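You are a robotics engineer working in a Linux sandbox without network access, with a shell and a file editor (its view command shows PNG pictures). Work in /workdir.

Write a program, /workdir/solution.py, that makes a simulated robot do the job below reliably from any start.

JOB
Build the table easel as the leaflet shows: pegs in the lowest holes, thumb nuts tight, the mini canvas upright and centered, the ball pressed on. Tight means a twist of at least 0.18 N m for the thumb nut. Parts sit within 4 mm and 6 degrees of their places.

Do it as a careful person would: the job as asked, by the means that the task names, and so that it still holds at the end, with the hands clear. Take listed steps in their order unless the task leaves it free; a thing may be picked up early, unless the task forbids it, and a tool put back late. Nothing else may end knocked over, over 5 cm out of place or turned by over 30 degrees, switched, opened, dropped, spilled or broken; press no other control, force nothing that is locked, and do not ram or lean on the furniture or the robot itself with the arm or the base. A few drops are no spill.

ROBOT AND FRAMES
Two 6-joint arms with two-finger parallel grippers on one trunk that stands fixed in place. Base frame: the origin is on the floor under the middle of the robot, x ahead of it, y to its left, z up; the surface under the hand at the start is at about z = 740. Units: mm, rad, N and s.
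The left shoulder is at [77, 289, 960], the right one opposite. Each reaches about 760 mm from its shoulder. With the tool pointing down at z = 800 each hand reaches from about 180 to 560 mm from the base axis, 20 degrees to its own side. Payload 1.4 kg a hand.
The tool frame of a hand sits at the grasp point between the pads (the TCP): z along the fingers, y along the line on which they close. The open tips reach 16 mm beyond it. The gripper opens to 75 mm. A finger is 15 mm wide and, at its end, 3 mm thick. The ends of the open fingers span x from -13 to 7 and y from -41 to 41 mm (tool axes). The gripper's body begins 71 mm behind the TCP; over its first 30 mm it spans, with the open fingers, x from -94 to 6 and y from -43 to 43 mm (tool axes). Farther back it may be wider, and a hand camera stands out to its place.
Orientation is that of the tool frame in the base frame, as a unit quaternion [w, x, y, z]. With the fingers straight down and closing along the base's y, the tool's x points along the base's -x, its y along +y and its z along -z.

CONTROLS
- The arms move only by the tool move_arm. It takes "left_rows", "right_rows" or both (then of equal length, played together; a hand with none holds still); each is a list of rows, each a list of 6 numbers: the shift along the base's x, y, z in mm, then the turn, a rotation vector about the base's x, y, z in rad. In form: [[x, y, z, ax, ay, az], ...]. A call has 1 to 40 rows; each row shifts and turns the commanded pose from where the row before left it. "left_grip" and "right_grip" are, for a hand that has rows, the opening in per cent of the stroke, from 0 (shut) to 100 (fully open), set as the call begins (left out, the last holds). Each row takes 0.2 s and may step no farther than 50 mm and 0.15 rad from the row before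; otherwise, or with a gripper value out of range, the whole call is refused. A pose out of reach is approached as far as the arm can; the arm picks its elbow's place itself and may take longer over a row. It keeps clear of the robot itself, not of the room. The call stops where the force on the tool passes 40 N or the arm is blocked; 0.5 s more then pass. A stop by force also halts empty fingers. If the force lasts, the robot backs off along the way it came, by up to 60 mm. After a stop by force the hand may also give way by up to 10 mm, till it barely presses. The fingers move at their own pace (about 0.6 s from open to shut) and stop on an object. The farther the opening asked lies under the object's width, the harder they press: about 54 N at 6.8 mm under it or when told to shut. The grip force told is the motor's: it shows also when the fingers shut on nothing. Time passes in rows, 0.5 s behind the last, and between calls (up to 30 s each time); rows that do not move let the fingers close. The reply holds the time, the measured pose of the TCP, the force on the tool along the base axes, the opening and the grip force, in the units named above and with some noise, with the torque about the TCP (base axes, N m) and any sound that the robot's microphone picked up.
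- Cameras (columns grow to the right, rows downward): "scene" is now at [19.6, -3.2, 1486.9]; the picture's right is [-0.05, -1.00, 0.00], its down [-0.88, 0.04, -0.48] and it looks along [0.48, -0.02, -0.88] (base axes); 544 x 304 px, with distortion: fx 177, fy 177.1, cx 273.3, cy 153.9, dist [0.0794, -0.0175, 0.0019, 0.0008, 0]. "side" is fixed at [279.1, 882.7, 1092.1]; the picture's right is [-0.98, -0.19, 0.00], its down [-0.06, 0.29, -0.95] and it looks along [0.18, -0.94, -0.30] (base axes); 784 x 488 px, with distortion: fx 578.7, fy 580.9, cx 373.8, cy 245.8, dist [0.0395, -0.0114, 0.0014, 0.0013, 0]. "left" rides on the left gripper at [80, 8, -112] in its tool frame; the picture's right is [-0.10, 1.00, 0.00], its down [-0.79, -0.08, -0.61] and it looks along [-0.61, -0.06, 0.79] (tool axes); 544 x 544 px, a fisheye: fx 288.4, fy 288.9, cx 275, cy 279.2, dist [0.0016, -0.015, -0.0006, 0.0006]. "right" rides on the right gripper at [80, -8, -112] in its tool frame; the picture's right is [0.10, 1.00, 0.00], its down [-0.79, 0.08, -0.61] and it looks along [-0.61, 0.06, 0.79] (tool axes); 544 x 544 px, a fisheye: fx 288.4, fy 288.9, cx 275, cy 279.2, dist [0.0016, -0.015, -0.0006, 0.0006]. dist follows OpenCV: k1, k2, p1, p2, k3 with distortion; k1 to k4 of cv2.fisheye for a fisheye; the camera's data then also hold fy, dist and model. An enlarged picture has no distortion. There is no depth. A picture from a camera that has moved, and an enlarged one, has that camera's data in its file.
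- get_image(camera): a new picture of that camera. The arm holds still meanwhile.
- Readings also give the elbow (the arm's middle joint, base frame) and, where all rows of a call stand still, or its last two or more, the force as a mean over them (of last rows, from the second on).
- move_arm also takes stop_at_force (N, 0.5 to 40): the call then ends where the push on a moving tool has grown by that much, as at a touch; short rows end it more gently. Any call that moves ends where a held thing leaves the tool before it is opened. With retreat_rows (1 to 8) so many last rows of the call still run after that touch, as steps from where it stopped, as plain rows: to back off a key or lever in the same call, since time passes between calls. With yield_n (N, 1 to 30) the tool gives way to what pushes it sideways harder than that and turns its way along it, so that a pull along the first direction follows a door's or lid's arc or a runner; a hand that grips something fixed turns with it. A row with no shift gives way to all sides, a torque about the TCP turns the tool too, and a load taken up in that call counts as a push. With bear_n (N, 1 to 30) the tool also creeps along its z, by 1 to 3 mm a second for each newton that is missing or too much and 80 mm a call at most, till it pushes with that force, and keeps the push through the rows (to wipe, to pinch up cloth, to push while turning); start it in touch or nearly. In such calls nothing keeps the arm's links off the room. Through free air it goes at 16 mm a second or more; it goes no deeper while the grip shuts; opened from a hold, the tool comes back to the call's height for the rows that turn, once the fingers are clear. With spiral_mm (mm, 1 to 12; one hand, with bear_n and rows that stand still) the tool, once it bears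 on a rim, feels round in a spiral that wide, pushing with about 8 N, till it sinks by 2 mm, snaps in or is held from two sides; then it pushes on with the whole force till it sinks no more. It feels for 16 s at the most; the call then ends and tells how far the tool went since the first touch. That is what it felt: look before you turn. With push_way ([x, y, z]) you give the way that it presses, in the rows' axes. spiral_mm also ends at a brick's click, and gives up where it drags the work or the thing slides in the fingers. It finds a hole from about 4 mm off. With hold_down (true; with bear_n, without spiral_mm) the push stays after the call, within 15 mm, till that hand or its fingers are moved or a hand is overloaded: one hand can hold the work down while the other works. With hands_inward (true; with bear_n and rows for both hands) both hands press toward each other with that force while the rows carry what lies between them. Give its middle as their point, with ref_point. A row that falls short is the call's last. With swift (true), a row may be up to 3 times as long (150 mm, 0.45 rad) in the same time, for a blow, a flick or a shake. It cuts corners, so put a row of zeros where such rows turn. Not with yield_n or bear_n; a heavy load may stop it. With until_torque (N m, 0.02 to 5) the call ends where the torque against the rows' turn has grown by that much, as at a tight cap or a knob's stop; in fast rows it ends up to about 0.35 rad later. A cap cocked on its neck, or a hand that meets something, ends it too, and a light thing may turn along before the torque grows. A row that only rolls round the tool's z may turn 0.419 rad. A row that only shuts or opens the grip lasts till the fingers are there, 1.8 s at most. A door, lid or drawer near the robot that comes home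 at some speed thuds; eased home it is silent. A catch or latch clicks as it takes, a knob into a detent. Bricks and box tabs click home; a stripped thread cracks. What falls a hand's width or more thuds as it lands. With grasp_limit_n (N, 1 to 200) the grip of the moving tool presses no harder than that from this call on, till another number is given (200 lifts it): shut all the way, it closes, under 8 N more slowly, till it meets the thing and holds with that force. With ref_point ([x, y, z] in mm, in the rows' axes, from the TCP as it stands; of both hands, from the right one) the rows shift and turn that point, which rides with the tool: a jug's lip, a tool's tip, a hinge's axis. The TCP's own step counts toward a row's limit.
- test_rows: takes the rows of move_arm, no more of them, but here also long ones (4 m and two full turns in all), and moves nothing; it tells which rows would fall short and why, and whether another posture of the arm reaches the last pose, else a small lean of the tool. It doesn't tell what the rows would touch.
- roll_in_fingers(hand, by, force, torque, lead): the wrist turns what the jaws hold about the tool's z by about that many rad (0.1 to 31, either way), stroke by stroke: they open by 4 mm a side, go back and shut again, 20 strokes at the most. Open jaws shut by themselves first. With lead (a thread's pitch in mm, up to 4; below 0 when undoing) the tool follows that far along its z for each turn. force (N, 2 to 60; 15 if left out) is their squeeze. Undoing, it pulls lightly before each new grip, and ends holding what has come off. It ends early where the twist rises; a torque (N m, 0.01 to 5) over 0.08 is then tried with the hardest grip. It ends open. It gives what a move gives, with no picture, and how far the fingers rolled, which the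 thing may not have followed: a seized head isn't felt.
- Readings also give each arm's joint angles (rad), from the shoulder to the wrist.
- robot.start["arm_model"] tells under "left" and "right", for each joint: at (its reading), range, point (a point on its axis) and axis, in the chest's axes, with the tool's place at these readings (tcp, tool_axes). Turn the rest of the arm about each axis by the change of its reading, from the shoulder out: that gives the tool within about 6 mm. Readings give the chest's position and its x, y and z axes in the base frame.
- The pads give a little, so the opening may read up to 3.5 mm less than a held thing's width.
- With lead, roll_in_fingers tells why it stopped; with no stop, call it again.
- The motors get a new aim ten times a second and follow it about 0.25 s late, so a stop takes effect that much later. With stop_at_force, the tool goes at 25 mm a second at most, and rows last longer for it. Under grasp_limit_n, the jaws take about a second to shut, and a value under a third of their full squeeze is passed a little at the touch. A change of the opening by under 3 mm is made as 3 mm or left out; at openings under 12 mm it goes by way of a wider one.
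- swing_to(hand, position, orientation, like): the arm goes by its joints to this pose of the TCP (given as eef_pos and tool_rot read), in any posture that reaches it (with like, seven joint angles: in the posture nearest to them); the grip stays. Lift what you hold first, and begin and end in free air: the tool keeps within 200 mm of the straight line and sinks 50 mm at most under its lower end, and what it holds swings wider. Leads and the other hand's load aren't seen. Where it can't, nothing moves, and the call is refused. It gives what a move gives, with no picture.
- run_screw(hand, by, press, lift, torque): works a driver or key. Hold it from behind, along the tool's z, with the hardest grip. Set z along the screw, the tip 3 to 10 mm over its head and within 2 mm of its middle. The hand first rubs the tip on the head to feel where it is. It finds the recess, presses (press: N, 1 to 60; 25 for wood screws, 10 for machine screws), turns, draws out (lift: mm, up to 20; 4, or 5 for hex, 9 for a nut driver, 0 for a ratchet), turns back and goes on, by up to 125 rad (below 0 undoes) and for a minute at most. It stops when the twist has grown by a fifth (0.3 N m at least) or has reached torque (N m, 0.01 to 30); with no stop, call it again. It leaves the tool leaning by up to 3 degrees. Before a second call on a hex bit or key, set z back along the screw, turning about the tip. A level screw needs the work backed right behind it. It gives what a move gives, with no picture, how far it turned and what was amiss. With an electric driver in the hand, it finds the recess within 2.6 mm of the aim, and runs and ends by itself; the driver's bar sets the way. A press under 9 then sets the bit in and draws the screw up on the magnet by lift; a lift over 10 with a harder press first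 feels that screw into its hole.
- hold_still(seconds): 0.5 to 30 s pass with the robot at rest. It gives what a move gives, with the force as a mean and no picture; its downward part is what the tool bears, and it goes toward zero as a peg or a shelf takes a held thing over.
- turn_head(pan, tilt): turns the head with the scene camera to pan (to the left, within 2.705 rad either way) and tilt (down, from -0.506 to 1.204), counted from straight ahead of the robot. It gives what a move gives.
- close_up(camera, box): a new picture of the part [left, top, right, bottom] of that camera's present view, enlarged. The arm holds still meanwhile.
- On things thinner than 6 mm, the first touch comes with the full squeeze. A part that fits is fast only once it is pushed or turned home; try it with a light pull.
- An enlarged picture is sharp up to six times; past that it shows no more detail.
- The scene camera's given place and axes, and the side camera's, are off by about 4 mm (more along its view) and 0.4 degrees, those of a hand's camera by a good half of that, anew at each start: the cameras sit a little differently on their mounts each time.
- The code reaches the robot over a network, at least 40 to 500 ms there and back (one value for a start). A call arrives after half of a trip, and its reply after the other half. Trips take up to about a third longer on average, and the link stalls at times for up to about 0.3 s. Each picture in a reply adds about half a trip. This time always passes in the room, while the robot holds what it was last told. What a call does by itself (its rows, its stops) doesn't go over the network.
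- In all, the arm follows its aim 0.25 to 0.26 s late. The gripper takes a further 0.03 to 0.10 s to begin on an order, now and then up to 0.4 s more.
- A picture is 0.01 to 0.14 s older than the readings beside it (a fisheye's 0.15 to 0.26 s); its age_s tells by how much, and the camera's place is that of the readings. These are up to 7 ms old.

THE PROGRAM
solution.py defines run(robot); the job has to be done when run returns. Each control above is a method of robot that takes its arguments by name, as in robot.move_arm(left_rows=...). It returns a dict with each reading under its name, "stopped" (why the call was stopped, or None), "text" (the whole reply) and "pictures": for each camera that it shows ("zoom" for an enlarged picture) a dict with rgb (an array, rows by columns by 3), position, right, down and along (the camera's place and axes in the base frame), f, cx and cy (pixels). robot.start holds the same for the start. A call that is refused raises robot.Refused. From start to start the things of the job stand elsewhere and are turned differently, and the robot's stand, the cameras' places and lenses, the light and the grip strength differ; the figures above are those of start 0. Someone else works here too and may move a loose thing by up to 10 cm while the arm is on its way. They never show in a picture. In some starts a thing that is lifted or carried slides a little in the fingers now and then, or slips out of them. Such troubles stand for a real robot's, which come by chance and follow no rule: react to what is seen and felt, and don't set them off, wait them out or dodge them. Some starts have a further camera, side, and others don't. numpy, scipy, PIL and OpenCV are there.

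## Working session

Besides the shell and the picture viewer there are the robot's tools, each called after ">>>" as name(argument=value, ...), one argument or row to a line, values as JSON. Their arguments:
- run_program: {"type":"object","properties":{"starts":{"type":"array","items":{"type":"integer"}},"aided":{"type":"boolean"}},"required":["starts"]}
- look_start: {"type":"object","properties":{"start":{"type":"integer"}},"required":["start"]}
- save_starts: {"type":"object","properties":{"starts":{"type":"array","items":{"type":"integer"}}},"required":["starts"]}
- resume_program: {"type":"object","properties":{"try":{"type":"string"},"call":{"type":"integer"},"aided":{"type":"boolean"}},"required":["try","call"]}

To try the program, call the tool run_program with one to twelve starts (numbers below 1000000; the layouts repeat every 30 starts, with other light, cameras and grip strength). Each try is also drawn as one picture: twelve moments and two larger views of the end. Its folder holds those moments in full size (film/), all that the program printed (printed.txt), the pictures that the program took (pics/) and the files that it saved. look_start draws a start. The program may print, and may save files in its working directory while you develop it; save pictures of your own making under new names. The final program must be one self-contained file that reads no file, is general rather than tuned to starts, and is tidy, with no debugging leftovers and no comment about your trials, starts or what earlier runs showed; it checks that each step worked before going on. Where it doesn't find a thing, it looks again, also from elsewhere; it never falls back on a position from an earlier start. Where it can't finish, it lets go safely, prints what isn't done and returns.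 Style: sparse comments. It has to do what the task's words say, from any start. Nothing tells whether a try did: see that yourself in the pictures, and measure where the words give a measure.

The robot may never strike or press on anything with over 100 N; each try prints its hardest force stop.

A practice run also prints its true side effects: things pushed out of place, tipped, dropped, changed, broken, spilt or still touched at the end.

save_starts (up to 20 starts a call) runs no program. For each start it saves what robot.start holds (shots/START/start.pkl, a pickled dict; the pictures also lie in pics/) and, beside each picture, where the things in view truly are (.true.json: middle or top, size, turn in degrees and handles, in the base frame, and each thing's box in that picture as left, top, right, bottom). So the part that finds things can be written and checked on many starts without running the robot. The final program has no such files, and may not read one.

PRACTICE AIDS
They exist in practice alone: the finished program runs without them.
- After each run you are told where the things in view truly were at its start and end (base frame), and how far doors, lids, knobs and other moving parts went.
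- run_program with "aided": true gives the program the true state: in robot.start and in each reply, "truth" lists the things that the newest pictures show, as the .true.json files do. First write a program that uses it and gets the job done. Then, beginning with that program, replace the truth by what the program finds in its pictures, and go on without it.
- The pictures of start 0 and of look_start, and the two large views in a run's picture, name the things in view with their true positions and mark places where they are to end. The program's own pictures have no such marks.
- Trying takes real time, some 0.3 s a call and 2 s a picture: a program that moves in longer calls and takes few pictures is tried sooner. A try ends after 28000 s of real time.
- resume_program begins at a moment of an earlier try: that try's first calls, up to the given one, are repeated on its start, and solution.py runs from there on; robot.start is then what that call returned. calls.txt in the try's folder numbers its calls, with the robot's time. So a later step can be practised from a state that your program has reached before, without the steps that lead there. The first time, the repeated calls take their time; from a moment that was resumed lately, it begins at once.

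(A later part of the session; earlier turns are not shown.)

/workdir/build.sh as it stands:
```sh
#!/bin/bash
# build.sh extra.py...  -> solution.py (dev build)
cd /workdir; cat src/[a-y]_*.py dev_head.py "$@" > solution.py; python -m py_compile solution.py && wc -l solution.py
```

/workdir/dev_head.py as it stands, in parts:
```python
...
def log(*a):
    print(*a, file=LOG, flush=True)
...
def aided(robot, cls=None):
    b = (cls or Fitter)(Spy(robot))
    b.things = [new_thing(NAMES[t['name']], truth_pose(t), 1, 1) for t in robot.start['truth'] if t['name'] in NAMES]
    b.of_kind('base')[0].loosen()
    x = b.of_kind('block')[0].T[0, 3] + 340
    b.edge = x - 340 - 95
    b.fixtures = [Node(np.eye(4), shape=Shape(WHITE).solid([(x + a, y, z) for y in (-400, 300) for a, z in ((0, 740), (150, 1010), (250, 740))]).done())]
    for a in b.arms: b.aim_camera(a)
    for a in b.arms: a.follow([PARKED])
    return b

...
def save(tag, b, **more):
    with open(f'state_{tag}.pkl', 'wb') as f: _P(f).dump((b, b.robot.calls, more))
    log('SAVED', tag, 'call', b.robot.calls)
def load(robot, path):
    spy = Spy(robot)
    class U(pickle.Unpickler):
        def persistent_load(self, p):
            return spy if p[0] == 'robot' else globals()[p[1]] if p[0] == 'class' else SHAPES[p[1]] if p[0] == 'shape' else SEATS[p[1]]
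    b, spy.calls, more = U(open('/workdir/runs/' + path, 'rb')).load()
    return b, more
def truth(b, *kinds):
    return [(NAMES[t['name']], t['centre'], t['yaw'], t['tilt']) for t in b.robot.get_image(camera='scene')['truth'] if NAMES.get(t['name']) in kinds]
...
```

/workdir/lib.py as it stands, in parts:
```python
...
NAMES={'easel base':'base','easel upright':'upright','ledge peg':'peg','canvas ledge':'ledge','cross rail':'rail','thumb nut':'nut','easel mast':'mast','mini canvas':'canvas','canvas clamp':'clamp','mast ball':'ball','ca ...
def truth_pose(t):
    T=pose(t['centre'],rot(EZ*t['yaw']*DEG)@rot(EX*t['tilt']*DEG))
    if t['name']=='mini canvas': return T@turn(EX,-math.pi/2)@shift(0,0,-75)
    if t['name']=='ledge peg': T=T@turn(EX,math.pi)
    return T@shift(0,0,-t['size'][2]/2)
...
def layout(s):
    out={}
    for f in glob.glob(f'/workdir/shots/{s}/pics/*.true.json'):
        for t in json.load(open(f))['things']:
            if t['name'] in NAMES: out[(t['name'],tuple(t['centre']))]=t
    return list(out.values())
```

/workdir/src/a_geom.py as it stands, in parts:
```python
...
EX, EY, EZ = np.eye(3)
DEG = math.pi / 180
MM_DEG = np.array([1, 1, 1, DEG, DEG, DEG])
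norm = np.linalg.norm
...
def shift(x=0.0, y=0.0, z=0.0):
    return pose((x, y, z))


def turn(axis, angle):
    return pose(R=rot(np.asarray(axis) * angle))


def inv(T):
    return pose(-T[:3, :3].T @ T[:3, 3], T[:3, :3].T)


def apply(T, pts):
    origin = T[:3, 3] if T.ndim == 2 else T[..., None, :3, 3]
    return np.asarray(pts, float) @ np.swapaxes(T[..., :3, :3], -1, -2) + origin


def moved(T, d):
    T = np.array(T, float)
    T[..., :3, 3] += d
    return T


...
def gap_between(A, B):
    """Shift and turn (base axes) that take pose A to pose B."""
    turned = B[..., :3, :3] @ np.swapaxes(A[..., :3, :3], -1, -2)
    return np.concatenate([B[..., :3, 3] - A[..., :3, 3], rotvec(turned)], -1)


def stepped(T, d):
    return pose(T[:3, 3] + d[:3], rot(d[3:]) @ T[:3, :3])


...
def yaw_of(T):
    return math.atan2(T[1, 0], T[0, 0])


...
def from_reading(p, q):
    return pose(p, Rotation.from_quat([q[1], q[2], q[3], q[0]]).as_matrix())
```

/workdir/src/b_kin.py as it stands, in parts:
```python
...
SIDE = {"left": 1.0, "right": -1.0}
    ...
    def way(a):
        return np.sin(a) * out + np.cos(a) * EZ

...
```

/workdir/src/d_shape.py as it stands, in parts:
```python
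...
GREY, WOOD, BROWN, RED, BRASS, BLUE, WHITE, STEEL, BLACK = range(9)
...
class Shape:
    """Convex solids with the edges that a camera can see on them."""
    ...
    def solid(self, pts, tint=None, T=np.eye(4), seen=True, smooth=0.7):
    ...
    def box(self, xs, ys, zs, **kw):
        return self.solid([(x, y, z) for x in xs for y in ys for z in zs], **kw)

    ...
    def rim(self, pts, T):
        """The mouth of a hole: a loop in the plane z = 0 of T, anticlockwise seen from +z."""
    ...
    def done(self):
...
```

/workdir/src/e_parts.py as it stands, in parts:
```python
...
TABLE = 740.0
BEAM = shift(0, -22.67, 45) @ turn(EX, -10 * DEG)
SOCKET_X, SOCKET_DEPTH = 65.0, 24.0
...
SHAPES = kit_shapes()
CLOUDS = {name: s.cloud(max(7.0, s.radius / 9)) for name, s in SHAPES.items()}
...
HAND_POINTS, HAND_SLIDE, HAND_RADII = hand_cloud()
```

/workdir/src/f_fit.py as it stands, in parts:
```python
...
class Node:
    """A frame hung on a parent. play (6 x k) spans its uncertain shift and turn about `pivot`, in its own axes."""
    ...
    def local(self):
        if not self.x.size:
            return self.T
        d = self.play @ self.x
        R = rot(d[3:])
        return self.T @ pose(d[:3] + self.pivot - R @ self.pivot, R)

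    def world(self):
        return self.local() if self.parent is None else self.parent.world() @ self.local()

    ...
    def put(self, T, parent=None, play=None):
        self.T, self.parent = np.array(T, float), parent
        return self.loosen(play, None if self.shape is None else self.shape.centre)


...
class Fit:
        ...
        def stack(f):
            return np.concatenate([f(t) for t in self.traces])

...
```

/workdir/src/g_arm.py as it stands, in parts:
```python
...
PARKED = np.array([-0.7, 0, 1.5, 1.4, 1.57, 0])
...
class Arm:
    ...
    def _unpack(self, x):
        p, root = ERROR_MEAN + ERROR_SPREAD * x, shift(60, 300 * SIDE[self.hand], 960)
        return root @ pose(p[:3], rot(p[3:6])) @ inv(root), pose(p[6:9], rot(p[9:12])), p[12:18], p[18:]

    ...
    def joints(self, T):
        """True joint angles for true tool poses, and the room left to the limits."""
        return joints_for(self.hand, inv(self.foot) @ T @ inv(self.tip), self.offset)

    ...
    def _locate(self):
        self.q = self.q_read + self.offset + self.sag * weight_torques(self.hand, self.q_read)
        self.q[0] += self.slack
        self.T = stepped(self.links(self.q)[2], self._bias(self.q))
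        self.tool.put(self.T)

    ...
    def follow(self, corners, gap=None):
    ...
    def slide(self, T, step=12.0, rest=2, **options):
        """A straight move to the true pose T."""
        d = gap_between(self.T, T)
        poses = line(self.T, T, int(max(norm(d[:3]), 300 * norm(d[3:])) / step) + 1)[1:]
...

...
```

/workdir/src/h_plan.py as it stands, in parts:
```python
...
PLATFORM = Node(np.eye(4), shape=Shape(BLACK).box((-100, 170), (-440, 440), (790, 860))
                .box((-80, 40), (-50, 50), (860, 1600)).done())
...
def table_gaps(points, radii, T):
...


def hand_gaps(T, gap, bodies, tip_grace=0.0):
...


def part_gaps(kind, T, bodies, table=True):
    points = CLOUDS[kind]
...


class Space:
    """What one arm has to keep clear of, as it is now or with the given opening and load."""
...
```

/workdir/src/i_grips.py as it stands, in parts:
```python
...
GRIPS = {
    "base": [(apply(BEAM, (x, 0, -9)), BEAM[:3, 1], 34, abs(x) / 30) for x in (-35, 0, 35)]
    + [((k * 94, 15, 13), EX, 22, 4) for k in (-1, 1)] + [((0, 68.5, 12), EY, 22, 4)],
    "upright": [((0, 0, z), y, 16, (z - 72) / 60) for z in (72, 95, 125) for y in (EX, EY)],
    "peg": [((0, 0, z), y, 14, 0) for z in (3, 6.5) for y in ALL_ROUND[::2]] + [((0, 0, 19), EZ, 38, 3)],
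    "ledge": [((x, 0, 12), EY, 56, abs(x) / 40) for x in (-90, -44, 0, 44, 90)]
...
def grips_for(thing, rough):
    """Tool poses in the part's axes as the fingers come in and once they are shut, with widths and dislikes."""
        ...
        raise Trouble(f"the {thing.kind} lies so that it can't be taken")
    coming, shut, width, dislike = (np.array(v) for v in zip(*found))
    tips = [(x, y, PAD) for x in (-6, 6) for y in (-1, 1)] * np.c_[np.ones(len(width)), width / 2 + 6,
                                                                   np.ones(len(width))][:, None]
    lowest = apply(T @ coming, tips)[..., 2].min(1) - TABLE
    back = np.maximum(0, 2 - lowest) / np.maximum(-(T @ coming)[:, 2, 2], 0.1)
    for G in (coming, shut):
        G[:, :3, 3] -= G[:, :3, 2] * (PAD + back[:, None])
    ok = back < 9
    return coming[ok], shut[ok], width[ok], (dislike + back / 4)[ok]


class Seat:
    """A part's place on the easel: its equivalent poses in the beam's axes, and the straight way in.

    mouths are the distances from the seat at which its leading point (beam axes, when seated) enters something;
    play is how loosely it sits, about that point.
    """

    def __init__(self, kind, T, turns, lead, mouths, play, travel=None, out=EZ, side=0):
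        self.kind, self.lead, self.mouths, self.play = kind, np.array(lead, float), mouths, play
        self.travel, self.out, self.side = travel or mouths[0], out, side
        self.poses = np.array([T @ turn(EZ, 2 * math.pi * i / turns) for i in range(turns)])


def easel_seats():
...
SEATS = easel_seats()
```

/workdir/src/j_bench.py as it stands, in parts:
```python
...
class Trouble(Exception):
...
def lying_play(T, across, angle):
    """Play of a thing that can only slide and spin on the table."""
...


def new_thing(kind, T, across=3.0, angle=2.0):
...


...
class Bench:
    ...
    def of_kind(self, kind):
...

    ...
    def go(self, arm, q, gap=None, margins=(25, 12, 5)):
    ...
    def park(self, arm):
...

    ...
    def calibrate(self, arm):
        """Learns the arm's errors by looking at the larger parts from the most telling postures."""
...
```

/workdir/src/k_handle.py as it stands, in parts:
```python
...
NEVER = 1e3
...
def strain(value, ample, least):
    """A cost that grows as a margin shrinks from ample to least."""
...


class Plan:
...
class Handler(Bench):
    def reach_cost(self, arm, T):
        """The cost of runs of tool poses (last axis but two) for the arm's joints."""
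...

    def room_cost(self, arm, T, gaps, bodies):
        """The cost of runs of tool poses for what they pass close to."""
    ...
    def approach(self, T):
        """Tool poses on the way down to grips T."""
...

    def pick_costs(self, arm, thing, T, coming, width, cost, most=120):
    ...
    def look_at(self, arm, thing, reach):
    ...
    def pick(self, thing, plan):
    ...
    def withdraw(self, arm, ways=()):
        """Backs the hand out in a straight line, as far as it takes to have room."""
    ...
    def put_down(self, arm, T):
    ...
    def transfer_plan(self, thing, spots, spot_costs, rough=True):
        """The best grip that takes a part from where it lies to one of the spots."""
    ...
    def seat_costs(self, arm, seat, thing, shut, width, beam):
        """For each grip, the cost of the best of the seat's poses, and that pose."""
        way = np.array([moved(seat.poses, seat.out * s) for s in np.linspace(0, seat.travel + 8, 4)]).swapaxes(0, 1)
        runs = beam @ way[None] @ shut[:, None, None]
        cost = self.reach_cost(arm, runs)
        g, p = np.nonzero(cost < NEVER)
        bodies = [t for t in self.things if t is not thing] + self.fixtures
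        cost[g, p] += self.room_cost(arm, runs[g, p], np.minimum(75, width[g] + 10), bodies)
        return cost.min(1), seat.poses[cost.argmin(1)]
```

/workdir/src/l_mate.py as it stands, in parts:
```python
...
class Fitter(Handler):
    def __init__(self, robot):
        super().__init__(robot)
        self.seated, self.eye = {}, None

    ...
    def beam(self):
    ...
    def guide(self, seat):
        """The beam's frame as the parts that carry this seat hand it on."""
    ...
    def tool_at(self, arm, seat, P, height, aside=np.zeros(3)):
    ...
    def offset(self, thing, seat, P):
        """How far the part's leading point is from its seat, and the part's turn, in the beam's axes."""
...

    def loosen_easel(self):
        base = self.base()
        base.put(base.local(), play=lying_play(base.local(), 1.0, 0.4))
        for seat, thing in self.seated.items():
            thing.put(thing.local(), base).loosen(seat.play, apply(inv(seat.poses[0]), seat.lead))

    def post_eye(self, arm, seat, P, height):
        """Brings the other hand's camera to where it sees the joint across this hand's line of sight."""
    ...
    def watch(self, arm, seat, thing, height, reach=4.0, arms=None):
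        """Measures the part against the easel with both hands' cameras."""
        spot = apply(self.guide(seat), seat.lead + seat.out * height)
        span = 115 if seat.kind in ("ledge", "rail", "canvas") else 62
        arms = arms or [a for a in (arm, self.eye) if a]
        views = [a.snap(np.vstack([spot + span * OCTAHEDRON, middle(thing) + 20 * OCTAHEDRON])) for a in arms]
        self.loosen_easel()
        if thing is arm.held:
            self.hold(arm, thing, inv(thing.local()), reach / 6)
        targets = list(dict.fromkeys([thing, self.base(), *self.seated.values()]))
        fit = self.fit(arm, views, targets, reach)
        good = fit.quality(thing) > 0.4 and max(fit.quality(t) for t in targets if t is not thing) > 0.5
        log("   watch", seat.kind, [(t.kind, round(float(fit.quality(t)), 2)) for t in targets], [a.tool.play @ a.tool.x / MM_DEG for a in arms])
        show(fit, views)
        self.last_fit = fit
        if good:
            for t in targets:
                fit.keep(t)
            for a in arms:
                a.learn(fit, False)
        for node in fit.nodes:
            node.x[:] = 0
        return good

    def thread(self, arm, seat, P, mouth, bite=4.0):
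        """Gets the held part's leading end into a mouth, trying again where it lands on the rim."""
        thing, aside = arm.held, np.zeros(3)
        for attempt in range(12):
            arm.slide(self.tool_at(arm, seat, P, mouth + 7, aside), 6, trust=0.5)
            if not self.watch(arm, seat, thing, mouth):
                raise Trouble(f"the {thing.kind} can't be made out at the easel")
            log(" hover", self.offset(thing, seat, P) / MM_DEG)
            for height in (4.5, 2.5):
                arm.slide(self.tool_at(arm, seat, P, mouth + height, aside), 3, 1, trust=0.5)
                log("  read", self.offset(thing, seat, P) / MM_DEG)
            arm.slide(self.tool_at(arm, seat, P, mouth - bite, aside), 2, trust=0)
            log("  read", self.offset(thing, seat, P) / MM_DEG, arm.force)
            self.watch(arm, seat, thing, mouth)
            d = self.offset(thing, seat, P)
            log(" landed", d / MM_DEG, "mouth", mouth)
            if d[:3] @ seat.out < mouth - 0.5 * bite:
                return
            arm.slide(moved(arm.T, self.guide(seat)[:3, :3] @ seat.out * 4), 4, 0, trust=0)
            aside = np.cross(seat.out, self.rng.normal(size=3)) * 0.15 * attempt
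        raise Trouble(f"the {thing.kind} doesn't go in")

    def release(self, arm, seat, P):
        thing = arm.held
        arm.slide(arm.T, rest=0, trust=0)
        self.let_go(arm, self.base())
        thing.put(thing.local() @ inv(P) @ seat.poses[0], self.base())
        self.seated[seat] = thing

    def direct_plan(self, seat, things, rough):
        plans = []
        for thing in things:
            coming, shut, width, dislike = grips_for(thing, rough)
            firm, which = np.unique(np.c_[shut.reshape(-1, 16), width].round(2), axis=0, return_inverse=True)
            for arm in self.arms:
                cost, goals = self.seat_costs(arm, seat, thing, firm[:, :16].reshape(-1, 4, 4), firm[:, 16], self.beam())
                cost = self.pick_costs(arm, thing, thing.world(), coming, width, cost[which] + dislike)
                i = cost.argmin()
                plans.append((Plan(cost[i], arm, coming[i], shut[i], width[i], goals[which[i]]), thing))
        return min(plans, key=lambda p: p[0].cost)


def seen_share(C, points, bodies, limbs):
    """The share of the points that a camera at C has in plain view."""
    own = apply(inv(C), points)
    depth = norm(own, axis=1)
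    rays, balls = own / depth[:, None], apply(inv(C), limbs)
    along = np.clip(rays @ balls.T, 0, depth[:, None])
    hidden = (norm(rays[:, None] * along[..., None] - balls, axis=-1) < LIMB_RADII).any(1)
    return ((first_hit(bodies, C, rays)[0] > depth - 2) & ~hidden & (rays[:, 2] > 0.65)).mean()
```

View /workdir/tmp/a.png

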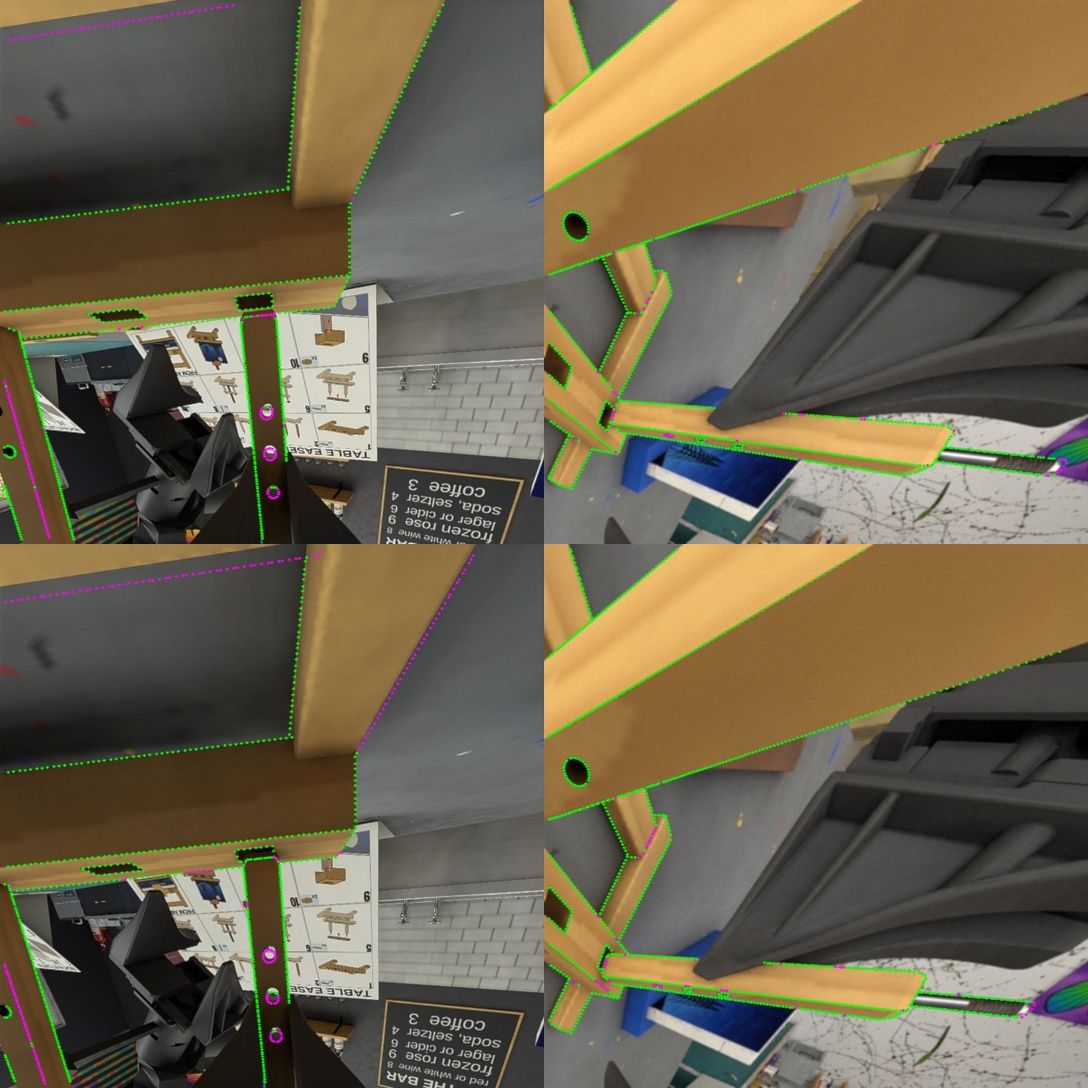

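```bash
cd /workdir && python - <<'E'
def sub(f,a,b,n=1):
    s=open(f).read(); assert a in s,(f,a); open(f,'w').write(s.replace(a,b,n))
s=open('src/l_mate.py').read()
a=s.index('    def thread('); b=s.index('    def release(')
s=s[:a]+'''    def sight(self, arm, seat, P, height, reach=5.0):
        """The held part's offset from its seat: how far aside, how far out, and its turn."""
        if not (self.watch(arm, seat, arm.held, height, reach) or self.watch(arm, seat, arm.held, height, 3 * reach)):
            raise Trouble(f"the {arm.held.kind} can't be made out at the easel")
        d = self.offset(arm.held, seat, P)
        log(" sight", d / MM_DEG, "at", height, arm.force)
        out = d[:3] @ seat.out
        swing = SOCKET_X * abs(d[5]) if seat.kind in ("ledge", "rail") else 0
        return norm(d[:3] - out * seat.out) + swing, out, norm(d[3:])

    def thread(self, arm, seat, P, mouth, bite=4.0):
        """Gets the held part's leading end into a mouth, trying again where it lands on the rim."""
        aside = np.zeros(3)
        for attempt in range(10):
            for patience in (0, 0.4, 0.8):
                arm.slide(self.tool_at(arm, seat, P, mouth + 4, aside), 4, 1, trust=0.4)
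                if self.sight(arm, seat, P, mouth)[0] < 0.6 * seat.capture + patience + norm(aside):
                    break
            arm.slide(self.tool_at(arm, seat, P, mouth - bite, aside), 3, 1, trust=0)
            log("  read", self.offset(arm.held, seat, P) / MM_DEG)
            if self.sight(arm, seat, P, mouth, 7)[1] < mouth - 0.5 * bite:
                return
            arm.slide(moved(arm.T, self.guide(seat)[:3, :3] @ seat.out * 4), 4, 0, trust=0)
            aside = np.cross(seat.out, self.rng.normal(size=3)) * 0.12 * attempt
        raise Trouble(f"the {arm.held.kind} doesn't go in")

    def send_home(self, arm, seat, P):
        for beyond in (1.5, 4, 7):
            arm.slide(self.tool_at(arm, seat, P, -beyond), 4, trust=0)
            log("  read", self.offset(arm.held, seat, P) / MM_DEG)
            if self.sight(arm, seat, P, 8, 7)[1] < 1.3:
                return True
        return False

'''+s[b:]
a=s.index('    def direct_plan('); b=s.index('def seen_share')
s=s[:a]+'''    def grip_table(self, seat, thing, rough):
        """The part's grips, and for each arm what they cost at the seat, with the pose to seat it in."""
        coming, shut, width, dislike = grips_for(thing, rough)
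        firm, which = np.unique(np.c_[shut.reshape(-1, 16), width].round(4), axis=0, return_inverse=True)
        which = which.ravel()
        for arm in self.arms:
            cost, goals = self.seat_costs(arm, seat, thing, firm[:, :16].reshape(-1, 4, 4), firm[:, 16], self.beam())
            yield arm, coming, shut, width, cost[which] + dislike, goals[which]

    def direct_plan(self, seat, thing):
        plans = []
        for arm, coming, shut, width, cost, goals in self.grip_table(seat, thing, seat.kind == "canvas"):
            cost = self.pick_costs(arm, thing, thing.world(), coming, width, cost)
            i = cost.argmin()
            plans.append(Plan(cost[i], arm, coming[i], shut[i], width[i], goals[i]))
        return min(plans, key=lambda p: p.cost)

    def staged_plan(self, seat, thing):
        """Moves the part to a spot from which it can be seated."""
        spots, crowding = self.spots(thing)
        onward = np.full(len(spots), NEVER)
        for arm, coming, shut, width, cost, _ in self.grip_table(seat, thing, False):
            g = np.argsort(cost)[:30]
            total = cost[g] + self.reach_cost(arm, self.approach(spots[:, None] @ coming[g]))
            s = np.argsort(total.min(1))[:120]
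            best = g[total[s].argmin(1)]
            bodies = [t for t in self.things if t is not thing] + self.fixtures
            room = self.room_cost(arm, self.approach(spots[s] @ coming[best]), np.minimum(75, width[best] + 15), bodies)
            onward[s] = np.minimum(onward[s], total[s].min(1) + room)
        good = np.argsort(onward + crowding)[:60]
        return self.transfer_plan(thing, spots[good], (onward + crowding)[good])

    def fetch(self, seat):
        """Takes a part for the seat in a grip that can seat it, laying it elsewhere first if need be."""
        for moves in range(4):
            loose = [t for t in self.of_kind(seat.kind) if t.parent is None]
            plan, thing = min(((self.direct_plan(seat, t), t) for t in loose), key=lambda p: p[0].cost)
            log("DIRECT", seat.kind, plan.arm.hand, round(plan.cost, 2), plan.shut[:3].round(2).tolist())
            if plan.cost > 4 + 3 * moves and seat.kind != "canvas":
                staged = [(self.staged_plan(seat, t), t) for t in loose]
                first, part = min(staged, key=lambda p: p[0].cost if p[0] else NEVER)
                log("STAGED", first and (first.arm.hand, round(first.cost, 2), first.goal[:3, 3]))
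                if first and first.cost + 2 + 3 * moves < plan.cost:
                    self.pick(part, first)
                    self.put_down(first.arm, first.goal)
                    continue
            if plan.cost >= NEVER:
                break
            self.pick(thing, plan)
            return plan.arm, plan.goal
        raise Trouble(f"no grip gets the {seat.kind} to its place")


'''+s[b:]
s=s.replace('lying_play(base.local(), 1.0, 0.4))','lying_play(base.local(), reach / 3, reach / 6))').replace('def loosen_easel(self)','def loosen_easel(self, reach)').replace('self.loosen_easel()','self.loosen_easel(reach)')
s=s.replace("        self.last_fit = fit\n","")
open('src/l_mate.py','w').write(s)
sub('src/i_grips.py','''        self.travel, self.out, self.side = travel or mouths[0], out, side
''','''        self.travel, self.out, self.side, self.capture = travel or mouths[0], out, side, CAPTURE[kind]
''')
sub('src/i_grips.py','''class Seat:''','''CAPTURE = dict(upright=1.7, peg=1.3, ledge=2, rail=1.1, nut=1, mast=2.5, canvas=1.6, clamp=2, ball=1.2)


class Seat:''')
E
cat > x7.py <<'E'
def do(b, n):
    seat = SEATS[n]
    a, P = b.fetch(seat); thing = a.held
    b.go(a, a.joints(b.tool_at(a, seat, P, seat.travel + 15))[0])
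    b.post_eye(a, seat, P, seat.mouths[0])
    b.sight(a, seat, P, seat.mouths[0], 7)
    save(f'{n}h', b, P=P)
    for m in seat.mouths: b.thread(a, seat, P, m)
    log('HOME', b.send_home(a, seat, P))
    b.release(a, seat, P); b.withdraw(a)
    b.watch(a, seat, thing, 10, 6); log('after', b.offset(thing, seat, seat.poses[0]) / MM_DEG)
    if b.eye: b.park(b.eye); b.eye = None
    log(truth(b, 'base', seat.kind))
    save(f'{n + 1}', b)
def revive(robot, path):
    b, m = load(robot, path)
    return b, m
E
cat > x8.py <<'E'
def run(robot):
    b, m = load(robot, '014_start0/state_2.pkl')
    base = b.base(); base.put(shift(444, 40, TABLE) @ turn(EZ, 59 * DEG))
    for s, t in b.seated.items(): t.put(BEAM @ s.poses[0], base)
    for n in (2, 3, 4, 5): do(b, n)
E
cat > lastlog.sh <<'E'
#!/bin/bash
cd /workdir; d=${1:-$(ls -d runs/* | tail -1)}; echo $d; grep -v -e calibrate -e '^   watch' -e '^look' -e '^hold' -e '^shut' -e '^at grip' $d/log.txt | awk '/shown/{s=$2;next}{print (s? "w" s:"") $0; s=""}' | cut -c1-220; tail -5 $d/printed.txt
E
chmod +x lastlog.sh; ./build.sh x7.py x8.py
```

```text
1627 solution.py
```

>>> resume_program(
  try="runs/014_start0",
  call=126,
  aided=true,
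)

```text
start 0: the program crashed; ended at 363 s after 34 calls; force stops 0; side effects: none; picture: runs/015_start0/film.png
truly, at the start (base frame, mm): easel base middle [558.0, 5.0, 764.0], turned 171.0 degrees; easel upright middle [430.0, 271.0, 748.0], turned 2.0 degrees; ledge peg middle [523.0, -274.0, 747.0], turned -21.0 degrees; easel upright middle [465.0, 286.0, 748.0], turned 0.0 degrees; ledge peg middle [379.0, -59.0, 747.0], turned 47.0 degrees; canvas ledge middle [422.0, -468.0, 750.0], turned 13.0 degrees; cross rail middle [606.0, -391.0, 748.0], turned -120.0 degrees; easel mast middle [350.0, 283.0, 746.0], turned 9.0 degrees; mini canvas middle [553.0, 322.0, 821.0], turned -78.0 degrees; canvas clamp middle [585.0, -148.0, 753.0], turned -62.0 degrees; thumb nut middle [455.0, -226.0, 747.0], turned 110.0 degrees; thumb nut middle [311.0, -239.0, 747.0], turned -123.0 degrees; mast ball middle [330.0, 52.0, 751.0], turned 50.0 degrees; peg holder middle [360.0, -350.0, 755.0], turned -90.0 degrees; canvas holder middle [553.0, 322.0, 755.0], turned -78.0 degrees
truly, at the end (base frame, mm): easel base middle [444.0, 40.0, 764.0], turned 59.0 degrees; easel upright middle [419.0, -21.0, 848.0], turned 59.0 degrees; ledge peg middle [430.0, -27.0, 803.0], turned 67.0 degrees; easel upright middle [485.0, 91.0, 848.0], turned 59.0 degrees; ledge peg middle [379.0, -59.0, 747.0], turned 47.0 degrees; canvas ledge middle [422.0, -468.0, 750.0], turned 13.0 degrees; cross rail middle [606.0, -391.0, 748.0], turned -120.0 degrees; easel mast middle [350.0, 283.0, 746.0], turned 9.0 degrees; mini canvas middle [553.0, 322.0, 821.0], turned -78.0 degrees; canvas clamp middle [585.0, -148.0, 753.0], turned -62.0 degrees; thumb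 nut middle [455.0, -226.0, 747.0], turned 110.0 degrees; thumb nut middle [311.0, -239.0, 747.0], turned -123.0 degrees; mast ball middle [330.0, 52.0, 751.0], turned 50.0 degrees; peg holder middle [360.0, -350.0, 755.0], turned -90.0 degrees; leaflet middle [828.0, -133.0, 873.0], turned -94.0 degrees; canvas holder middle [553.0, 322.0, 755.0], turned -78.0 degrees
Traceback (most recent call last):
  File "solution.py", line 1627, in run
    for n in (2, 3, 4, 5): do(b, n)
                           ~~^^^^^^
  File "solution.py", line 1608, in do
    a, P = b.fetch(seat); thing = a.held
           ~~~~~~~^^^^^^
  File "solution.py", line 1528, in fetch
    raise Trouble(f"no grip gets the {seat.kind} to its place")
<run_path>.Trouble: no grip gets the peg to its place
```

```bash
cd /workdir; ./lastlog.sh
```

```text
runs/015_start0
DIRECT peg right 2.1 [[-0.0, 1.0, 0.0, -0.0], [-0.13, -0.0, 0.99, -11.65], [0.99, -0.0, 0.13, 1.47]]
eye 734 60 2.64 224 [ 0.26 -0.86 -0.44] [ 0.65  0.52 -0.55]
w1 sight [ -2.1  -39.17   0.47   1.41  -0.11  -0.86] at 24.8 [-0.89 -0.56  0.85]
SAVED 2h call 141
w2 sight [ -1.62 -27.45  -0.62   0.36  -0.11   0.91] at 24.8 [ 2.8  0.5 -0.3]
w3 sight [ -0.64 -27.67  -0.62   0.05  -0.12   0.52] at 24.8 [ 1.8 -0.4 -0.8]
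  read [  0.46 -21.19  -0.17   0.1    0.03  -0.08]
w4 sight [ -0.06 -20.14  -0.33  -0.06   0.48   0.25] at 24.8 [ 2.4 -0.8 -2.3]
  read [ 0.   -0.19  0.05  0.04  0.24 -0.02]
w5 sight [-0.23 -0.79  0.53  0.08  0.46  0.54] at 8 [ 1.61 -0.38 -0.69]
HOME True
w6after [-0.29 -0.14  0.85  2.76 -0.23  1.26]
[('base', [444.0, 40.0, 764.0], 59.0, 0), ('peg', [430.0, -27.0, 803.0], 67.0, 82), ('peg', [379.0, -59.0, 747.0], 47.0, 90)]
SAVED 3 call 160
DIRECT peg right 1000.75 [[0.0, -1.0, 0.0, -0.0], [0.0, 0.0, 1.0, -11.0], [-1.0, 0.0, 0.0, 3.0]]
STAGED None
    a, P = b.fetch(seat); thing = a.held
           ~~~~~~~^^^^^^
  File "solution.py", line 1528, in fetch
    raise Trouble(f"no grip gets the {seat.kind} to its place")
<run_path>.Trouble: no grip gets the peg to its place
```

```bash
cd /workdir && python - <<'E'
def sub(f,a,b,n=1):
    s=open(f).read(); assert a in s,(f,a); open(f,'w').write(s.replace(a,b,n))
sub('src/i_grips.py','''    ok = back < 9
''','''    rest = HAND_POINTS[:, 2] < -12
    ok = (back < 9) & (table_gaps(HAND_POINTS[rest], HAND_RADII[rest], T @ coming) > 3)
''')
sub('src/i_grips.py','''        self.poses = np.array([T @ turn(EZ, 2 * math.pi * i / turns) for i in range(turns)])
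''','''        self.poses = np.array([T @ turn(EZ, 2 * math.pi * i / turns) for i in range(turns)])
        self.ways = np.stack([moved(self.poses, out * s) for s in np.linspace(0, self.travel + 8, 4)], 1)
''')
sub('src/k_handle.py','''        way = np.array([moved(seat.poses, seat.out * s) for s in np.linspace(0, seat.travel + 8, 4)]).swapaxes(0, 1)
        runs = beam @ way[None] @ shut[:, None, None]
''','''        runs = beam @ seat.ways[None] @ shut[:, None, None]
''')
E
cat > src/m_site.py <<'E'


# ---------------------------------------------------------------- choosing where the easel is built

STAGING = 2.0
YARD = Shape(GREY).box((-125, 125), (-107, 107), (0, 60)).done()


def built_before(seat, T):
    """Stand-ins for the easel on a base at T as it is when the seat's turn comes."""
    return [Node(T, shape=SHAPES["base"])] + [Node(T @ BEAM @ s.poses[0], shape=SHAPES[s.kind])
                                              for s in SEATS[:SEATS.index(seat)]]


class Planner(Fitter):
    def menu(self, seat):
        """Runs of tool poses (base's axes) that seat a part clear of the easel, their openings, and costs by arm."""
        thing, on_table = self.of_kind(seat.kind)[-seat.side], shift(0, 0, TABLE)
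        coming, shut, width, dislike = grips_for(thing, seat.kind == "canvas")
        taking = np.array([self.pick_costs(a, thing, thing.world(), coming, width, dislike) for a in self.arms])
        if seat.kind != "canvas":
            taking = np.minimum(taking, dislike + STAGING)
        runs = (BEAM @ seat.ways[None] @ shut[:, None, None]).reshape(-1, 4, 4, 4)
        grip = np.repeat(np.arange(len(shut)), len(seat.poses))
        _, first, which = np.unique(runs[:, 0].reshape(-1, 16).round(2) + 0.0, True, True, axis=0)
        cost = np.full((2, len(first)), NEVER)
        for row, values in zip(cost, taking):
            np.minimum.at(row, which.ravel(), values[grip])
        runs, gaps = runs[first], np.minimum(75, width[grip[first]] + 10)
        keep = np.flatnonzero((cost.min(0) < NEVER) & (runs[:, 0, 2, 2] < 0.3))
        keep = keep[np.argsort(cost.min(0)[keep] + self.rng.uniform(0, 2, len(keep)))[:600]]
        for gap in np.unique(gaps[keep]):
            k = keep[gaps[keep] == gap]
            clear = hand_gaps((on_table @ runs[k]).reshape(-1, 4, 4), gap, built_before(seat, on_table), 5)
            cost[:, k] += strain(clear.reshape(-1, 4).min(1), 7, 1)
        keep = keep[cost.min(0)[keep] < NEVER][:220]
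        return runs[keep], gaps[keep], cost[:, keep]

    def in_the_way(self, T):
        yard = [Node(T, shape=YARD)]
        return [t for t in self.things if t.kind != "base" and part_gaps(t.kind, t.world()[None], yard, False)[0] < 0]

    def sites(self):
        """Poses of the base from which every part can be seated, and their costs."""
        grid = [(x, y, a) for x in np.arange(self.edge + 100, 560, 20) for y in np.arange(-200, 241, 25)
                for a in np.arange(24) * 15 * DEG]
        T = np.array([shift(x, y, TABLE) @ turn(EZ, a) for x, y, a in grid] + [self.base().world()])
        T = T[apply(T, CLOUDS["base"])[..., 0].min(1) > self.edge + 3]
        fixed = [t for t in self.things if t.kind in ("holder", "block", "canvas")] + self.fixtures
        cost = strain(part_gaps("base", T, fixed, False), 40, 10)
        for thing in self.things:
            if thing.kind in GRIPS and thing.kind not in ("base", "canvas"):
                own = apply(np.linalg.inv(T), apply(thing.world(), CLOUDS[thing.kind][::3]))
                cost += 1.2 * (np.abs(own[..., :2]) < YARD.high[:2]).all(2).any(1)
        menus = {seat: self.menu(seat) for seat in SEATS}
        for seat in sorted(SEATS, key=lambda s: len(menus[s][0])):
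            T, cost = T[cost < NEVER], cost[cost < NEVER]
            runs, _, extra = menus[seat]
            ends = T[:, None, None] @ runs[:, ::3]
            cost += np.min([(self.reach_cost(a, ends) + e).min(1, initial=NEVER) for a, e in zip(self.arms, extra)], 0)
        best = np.argsort(cost)[:40]
        T, cost = T[best], cost[best]
        for i in np.flatnonzero(cost < NEVER):
            for seat, (runs, gaps, extra) in menus.items():
                free, hindered = [], []
                for arm, e in zip(self.arms, extra):
                    plain = self.reach_cost(arm, T[i] @ runs) + e
                    k = np.argsort(plain)[:12]
                    poses = (T[i] @ runs[k]).reshape(-1, 4, 4)
                    limbs = Space(arm, None, built_before(seat, T[i]) + fixed, 0).limbs(arm.joints(poses)[0]) + 4
                    clear = np.minimum(limbs, hand_gaps(poses, gaps[k].max(), fixed + [PLATFORM], NEVER))
                    free.append(plain.min())
                    hindered.append((plain[k] + strain(clear.reshape(-1, 4).min(1), 20, 4)).min())
                cost[i] += min(hindered) - min(free)
        return T[cost < NEVER], cost[cost < NEVER]
E
cat > fake.py <<'E'
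exec(open('/workdir/lib.py').read())
VERB=[False]
def log(*a):
    if VERB[0]: print(*a)
def show(*a): pass
class FakeRobot:
    class Refused(Exception): pass
    def __init__(self,s):
        self.start=pickle.load(open(f'/workdir/shots/{s}/start.pkl','rb')); self.r={k:v for k,v in self.start.items() if k!='pictures'}; self.r['stopped']=None
        self.T={h:from_reading(self.start[h+'_eef_pos'],self.start[h+'_tool_rot']) for h in SIDE}; self.t=0
    def move_arm(self,**kw):
        for h in SIDE:
            for row in kw.get(h+'_rows',[]): self.T[h]=stepped(self.T[h],np.array(row)); self.t+=.2
            if h+'_grip' in kw: self.r[h+'_finger_gap']=kw[h+'_grip']*.75
            q=Rotation.from_matrix(self.T[h][:3,:3]).as_quat(); self.r[h+'_eef_pos']=self.T[h][:3,3]; self.r[h+'_tool_rot']=[q[3],*q[:3]]
        self.t+=.8
        return dict(self.r)
def fake(s,cls,seed=0):
    b=cls(FakeRobot(s)); rng=np.random.default_rng(seed*100+s)
    b.things=[new_thing(NAMES[t['name']],truth_pose(t),1,1) for t in layout(s)]
    x=b.of_kind('block')[0].T[0,3]+340; b.edge=x-435
    b.fixtures=[Node(np.eye(4),shape=Shape(WHITE).solid([(x+a,y,z) for y in (-400,300) for a,z in ((0,740),(150,1010),(250,740))]).done())]
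    for a in b.arms:
        a.x=np.clip(rng.normal(size=24),-1.6,1.6)*(seed>0); a.foot,a.tip,a.offset,a.sag=a._unpack(a.x); a._locate(); a.follow([PARKED+a.offset])
    return b
E
cat > t_site.py <<'E'
exec(open('/workdir/fake.py').read())
for s in map(int,sys.argv[1:]):
    b=fake(s,Planner,1); t=time.time()
    if s==0: print([(x.kind,len(b.menu(x)[0])) for x in SEATS])
    T,c=b.sites(); i=np.argsort(c)
    print(s,'edge',round(b.edge),len(c),round(time.time()-t,1),[(int(T[k][0,3]),int(T[k][1,3]),round(yaw_of(T[k])/DEG),round(float(c[k]),1),len(b.in_the_way(T[k]))) for k in i[:5]],flush=True)
E
python t_site.py 0 1 2 3 4 5 6 7 8 9 > tmp/o1 2>&1 & python t_site.py 10 11 12 13 14 15 16 17 18 19 > tmp/o2 2>&1; wait; cat tmp/o1 tmp/o2
```

```text
[('upright', 71), ('upright', 71), ('peg', 77), ('peg', 67), ('ledge', 15), ('rail', 108), ('nut', 220), ('nut', 220), ('mast', 68), ('canvas', 40), ('clamp', 104), ('ball', 220)]
0 edge 265 40 17.2 [(405, 0, 165, 28.1, 2), (405, 50, 165, 28.8, 3), (365, -50, 90, 29.0, 2), (365, 0, 90, 29.1, 2), (365, 25, 90, 29.1, 2)]
1 edge 315 40 8.5 [(415, -100, 90, 35.2, 2), (435, -100, 90, 35.4, 2), (455, -100, 90, 36.2, 3), (415, 0, 90, 36.4, 2), (415, -75, 90, 36.5, 3)]
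2 edge 265 40 14.8 [(385, 100, 180, 30.2, 0), (385, 125, 180, 31.3, 1), (405, 100, 180, 31.5, 0), (405, 25, 165, 31.7, 2), (425, 25, 165, 32.2, 2)]
3 edge 215 40 12.7 [(355, 25, 165, 19.5, 2), (335, 50, 180, 19.8, 1), (335, 75, 180, 20.2, 1), (335, -25, 180, 20.4, 2), (335, 0, 180, 20.4, 2)]
4 edge 265 40 10.0 [(405, 25, 165, 21.1, 2), (405, 50, 165, 21.4, 2), (425, 25, 165, 22.6, 3), (405, 0, 165, 22.8, 3), (425, 50, 165, 23.2, 2)]
5 edge 265 40 12.0 [(365, 25, 90, 28.8, 4), (365, 0, 90, 28.9, 4), (365, 50, 90, 29.1, 3), (385, 25, 90, 29.5, 4), (385, 25, 75, 29.5, 3)]
6 edge 315 40 11.0 [(475, 100, 45, 31.7, 2), (455, 125, 45, 31.9, 1), (475, 125, 45, 32.2, 1), (455, 150, 30, 32.2, 1), (495, 100, 45, 32.2, 1)]
7 edge 215 38 14.0 [(335, 125, 180, 22.7, 1), (335, 150, 180, 23.2, 1), (355, 225, -165, 23.3, 1), (355, 200, -165, 23.5, 1), (355, 150, 180, 23.6, 1)]
8 edge 165 40 17.5 [(345, 125, 165, 22.4, 0), (325, 125, 165, 23.0, 1), (305, 150, 165, 23.3, 1), (345, 25, 150, 23.4, 1), (365, 125, 165, 23.4, 0)]
9 edge 265 40 9.1 [(405, 225, -165, 25.1, 0), (385, 175, 180, 25.6, 1), (425, 225, -165, 25.8, 0), (445, 225, -165, 25.8, 0), (465, 225, -165, 25.9, 0)]
10 edge 215 40 15.2 [(335, 50, 180, 22.5, 1), (395, 0, 165, 22.8, 1), (355, 50, 180, 23.1, 1), (395, -25, 165, 23.2, 2), (395, 25, 165, 23.2, 2)]
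11 edge 165 40 14.9 [(325, 25, 165, 21.6, 2), (305, 25, 165, 21.7, 2), (345, 50, 165, 21.7, 2), (325, 50, 165, 21.8, 2), (305, 50, 165, 21.8, 2)]
12 edge 165 34 14.9 [(305, 100, 165, 26.6, 1), (305, 75, 165, 27.0, 2), (305, 50, 165, 27.3, 2), (385, 50, 165, 27.4, 2), (385, 25, 165, 27.4, 2)]
13 edge 265 40 11.9 [(405, -50, 165, 28.2, 1), (405, -25, 165, 28.4, 1), (385, -50, 180, 28.5, 1), (385, -75, 180, 28.6, 1), (385, -25, 180, 28.6, 1)]
14 edge 215 40 12.0 [(355, 0, 165, 20.7, 1), (375, -25, 165, 20.8, 1), (375, 0, 165, 20.8, 1), (355, -25, 165, 20.9, 1), (395, -25, 165, 20.9, 1)]
15 edge 215 38 11.6 [(375, 50, 165, 26.0, 1), (395, 50, 165, 26.1, 2), (355, 25, 165, 26.3, 2), (355, 75, 165, 26.4, 1), (375, 25, 165, 26.6, 2)]
16 edge 265 40 12.1 [(405, 25, 165, 32.4, 2), (405, 50, 165, 32.5, 2), (425, 0, 165, 32.6, 2), (425, 25, 165, 32.7, 2), (405, -25, 165, 33.4, 3)]
17 edge 215 39 15.0 [(435, 50, 45, 29.0, 1), (375, 25, -165, 29.1, 2), (435, 100, 60, 29.2, 0), (435, 75, 45, 29.2, 1), (455, 100, 60, 29.2, 0)]
18 edge 165 40 16.5 [(305, -25, 150, 23.7, 4), (325, -25, 150, 24.6, 3), (345, -50, 150, 25.3, 3), (305, 0, 150, 25.7, 4), (385, 0, 165, 26.4, 2)]
19 edge 215 40 10.2 [(355, 75, 165, 22.8, 2), (355, 50, 165, 23.5, 3), (375, 75, 165, 23.7, 2), (375, 50, 165, 23.8, 3), (335, 75, 180, 24.1, 2)]
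```

```bash
cd /workdir && cat >> src/m_site.py <<'E'

    def carry(self, thing, plan):
        if plan is None:
            raise Trouble(f"the {thing.kind} can't be moved")
        self.pick(thing, plan)
        self.put_down(plan.arm, plan.goal)

    def clear_away(self, thing):
        spots, crowding = self.spots(thing)
        near = norm(apply(spots, [thing.shape.centre])[:, 0, :2] - self.site[:2, 3], axis=1)
        cost = crowding + np.maximum(0, 260 - near) / 50
        best = np.argsort(cost)[:60]
        self.carry(thing, self.transfer_plan(thing, spots[best], cost[best]))

    def make_site(self):
        """Clears the place chosen for the easel and sets the base down there."""
        base = self.base()
        if self.site is None:
            T, cost = self.sites()
            if not len(T):
                raise Trouble("there is no place to build the easel")
            self.site = T[np.argmin(cost - 1.5 * np.isclose(T, base.world()).all((1, 2)))]
            self.reserved = [Node(self.site, shape=YARD)]
            log("SITE", self.site[:3, 3], yaw_of(self.site) / DEG, cost.min())
        for thing in self.in_the_way(self.site):
            if thing.kind in GRIPS and thing.kind != "canvas":
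                self.clear_away(thing)
        for _ in range(4):
            d = gap_between(base.world(), self.site)
            if norm(d[:2]) < 14 and abs(d[5]) < 6 * DEG:
                return
            plan = self.transfer_plan(base, self.site[None], np.zeros(1))
            log("BASE", plan and (plan.arm.hand, plan.cost))
            if plan is None or plan.cost > 12:
                spots = np.array([moved(self.site @ turn(EZ, a * 20 * DEG), (x, y, 0)) for a in range(18)
                                  for x in (0, 40) for y in (-60, 0, 60)])
                spots = spots[apply(spots, CLOUDS["base"])[..., 0].min(1) > self.edge]
                cost = strain(part_gaps("base", spots, [t for t in self.things if t is not base], False), 25, 8)
                halfway = self.transfer_plan(base, spots, cost + np.abs(gap_between(spots, self.site)[:, 5]))
                log("HALFWAY", halfway and (halfway.arm.hand, halfway.cost))
                plan = halfway if plan is None or halfway and halfway.cost + 5 < plan.cost else plan
            self.carry(base, plan)
            self.look_at(plan.arm, base, 10)
        raise Trouble("the base can't be brought to its place")
E
sed -i 's/self.seated, self.eye = {}, None/self.seated, self.eye, self.site = {}, None, None/' src/l_mate.py
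sed -i 's/(cls or Fitter)/(cls or Planner)/' dev_head.py
cat > x8.py <<'E'
def run(robot):
    b = aided(robot)
    for a in b.arms: b.calibrate(a); b.park(a)
    b.make_site()
    save('0', b)
    for n in range(6): do(b, n)
E
./build.sh x7.py x8.py
```

```text
1748 solution.py
```

>>> run_program(
  starts=[0,3],
  aided=true,
)

```text
start 0: the program crashed; ended at 442 s after 196 calls; force stops 0; side effects: none; picture: runs/016_start0/film.png
truly, at the start (base frame, mm): easel base middle [558.0, 5.0, 764.0], turned 171.0 degrees; easel upright middle [430.0, 271.0, 748.0], turned 2.0 degrees; ledge peg middle [523.0, -274.0, 747.0], turned -21.0 degrees; easel upright middle [465.0, 286.0, 748.0], turned 0.0 degrees; ledge peg middle [379.0, -59.0, 747.0], turned 47.0 degrees; canvas ledge middle [422.0, -468.0, 750.0], turned 13.0 degrees; cross rail middle [606.0, -391.0, 748.0], turned -120.0 degrees; easel mast middle [350.0, 283.0, 746.0], turned 9.0 degrees; mini canvas middle [553.0, 322.0, 821.0], turned -78.0 degrees; canvas clamp middle [585.0, -148.0, 753.0], turned -62.0 degrees; thumb nut middle [455.0, -226.0, 747.0], turned 110.0 degrees; thumb nut middle [311.0, -239.0, 747.0], turned -123.0 degrees; mast ball middle [330.0, 52.0, 751.0], turned 50.0 degrees; peg holder middle [360.0, -350.0, 755.0], turned -90.0 degrees; canvas holder middle [553.0, 322.0, 755.0], turned -78.0 degrees
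truly, at the end (base frame, mm): easel base middle [372.0, -46.0, 764.0], turned 89.0 degrees; easel upright middle [384.0, 19.0, 848.0], turned 89.0 degrees; ledge peg middle [392.0, -112.0, 803.0], turned 91.0 degrees; easel upright middle [380.0, -111.0, 848.0], turned 89.0 degrees; ledge peg middle [563.0, -302.0, 747.0], turned -159.0 degrees; canvas ledge middle [422.0, -468.0, 750.0], turned 13.0 degrees; cross rail middle [606.0, -391.0, 748.0], turned -120.0 degrees; easel mast middle [350.0, 283.0, 746.0], turned 9.0 degrees; mini canvas middle [553.0, 322.0, 821.0], turned -78.0 degrees; canvas clamp middle [585.0, -148.0, 753.0], turned -62.0 degrees; thumb nut middle [455.0, -226.0, 747.0], turned 110.0 degrees; thumb nut middle [311.0, -239.0, 747.0], turned -123.0 degrees; mast ball middle [410.0, 421.0, 751.0], turned 70.0 degrees; peg holder middle [360.0, -350.0, 755.0], turned -90.0 degrees; leaflet middle [828.0, -133.0, 873.0], turned -94.0 degrees; canvas holder middle [553.0, 322.0, 755.0], turned -78.0 degrees
Traceback (most recent call last):
  File "solution.py", line 1748, in run
    for n in range(6): do(b, n)
                       ~~^^^^^^
  File "solution.py", line 1728, in do
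    a, P = b.fetch(seat); thing = a.held
           ~~~~~~~^^^^^^
  File "solution.py", line 1527, in fetch
    self.pick(thing, plan)
    ~~~~~~~~~^^^^^^^^^^^^^
  File "solution.py", line 1271, in pick
    raise Trouble(f"the {thing.kind} isn't where it was")
<run_path>.Trouble: the peg isn't where it was

start 3: the program crashed; ended at 269 s after 98 calls; force stops 0; side effects: none; picture: runs/016_start3/film.png
truly, at the start (base frame, mm): easel base middle [486.0, 133.0, 764.0], turned -156.0 degrees; easel upright middle [363.0, 415.0, 748.0], turned 0.0 degrees; ledge peg middle [492.0, -24.0, 747.0], turned -146.0 degrees; easel upright middle [436.0, 426.0, 748.0], turned 24.0 degrees; ledge peg middle [395.0, -169.0, 747.0], turned 33.0 degrees; canvas ledge middle [410.0, -91.0, 750.0], turned 179.0 degrees; cross rail middle [527.0, -323.0, 748.0], turned 169.0 degrees; easel mast middle [302.0, 467.0, 746.0], turned 3.0 degrees; mini canvas middle [600.0, 466.0, 821.0], turned -121.0 degrees; canvas clamp middle [589.0, -83.0, 753.0], turned 146.0 degrees; thumb nut middle [445.0, -241.0, 747.0], turned -155.0 degrees; thumb nut middle [311.0, -10.0, 747.0], turned 108.0 degrees; mast ball middle [389.0, -232.0, 751.0], turned 161.0 degrees; peg holder middle [310.0, -200.0, 755.0], turned -90.0 degrees
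truly, at the end (base frame, mm): easel base middle [336.0, 48.0, 764.0], turned -180.0 degrees; easel upright middle [372.0, 340.0, 748.0], turned 0.0 degrees; ledge peg middle [492.0, -24.0, 747.0], turned -146.0 degrees; easel upright middle [401.0, 59.0, 848.0], turned 0.0 degrees; ledge peg middle [395.0, -169.0, 747.0], turned 33.0 degrees; canvas ledge middle [410.0, -91.0, 750.0], turned 179.0 degrees; cross rail middle [527.0, -323.0, 748.0], turned 169.0 degrees; easel mast middle [302.0, 467.0, 746.0], turned 3.0 degrees; mini canvas middle [600.0, 466.0, 821.0], turned -121.0 degrees; canvas clamp middle [589.0, -83.0, 753.0], turned 146.0 degrees; thumb nut middle [445.0, -241.0, 747.0], turned -155.0 degrees; thumb nut middle [462.0, 276.0, 747.0], turned -87.0 degrees; mast ball middle [389.0, -232.0, 751.0], turned 161.0 degrees; canvas holder middle [601.0, 466.0, 755.0], turned -121.0 degrees; wine charm box middle [330.0, -640.0, 753.0], turned -82.0 degrees; varnish jar middle [330.0, -740.0, 760.0], turned -90.0 degrees
Traceback (most recent call last):
  File "solution.py", line 1748, in run
    for n in range(6): do(b, n)
                       ~~^^^^^^
  File "solution.py", line 1728, in do
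    a, P = b.fetch(seat); thing = a.held
           ~~~~~~~^^^^^^
  File "solution.py", line 1527, in fetch
    self.pick(thing, plan)
    ~~~~~~~~~^^^^^^^^^^^^^
  File "solution.py", line 1271, in pick
    raise Trouble(f"the {thing.kind} isn't where it was")
<run_path>.Trouble: the upright isn't where it was
```

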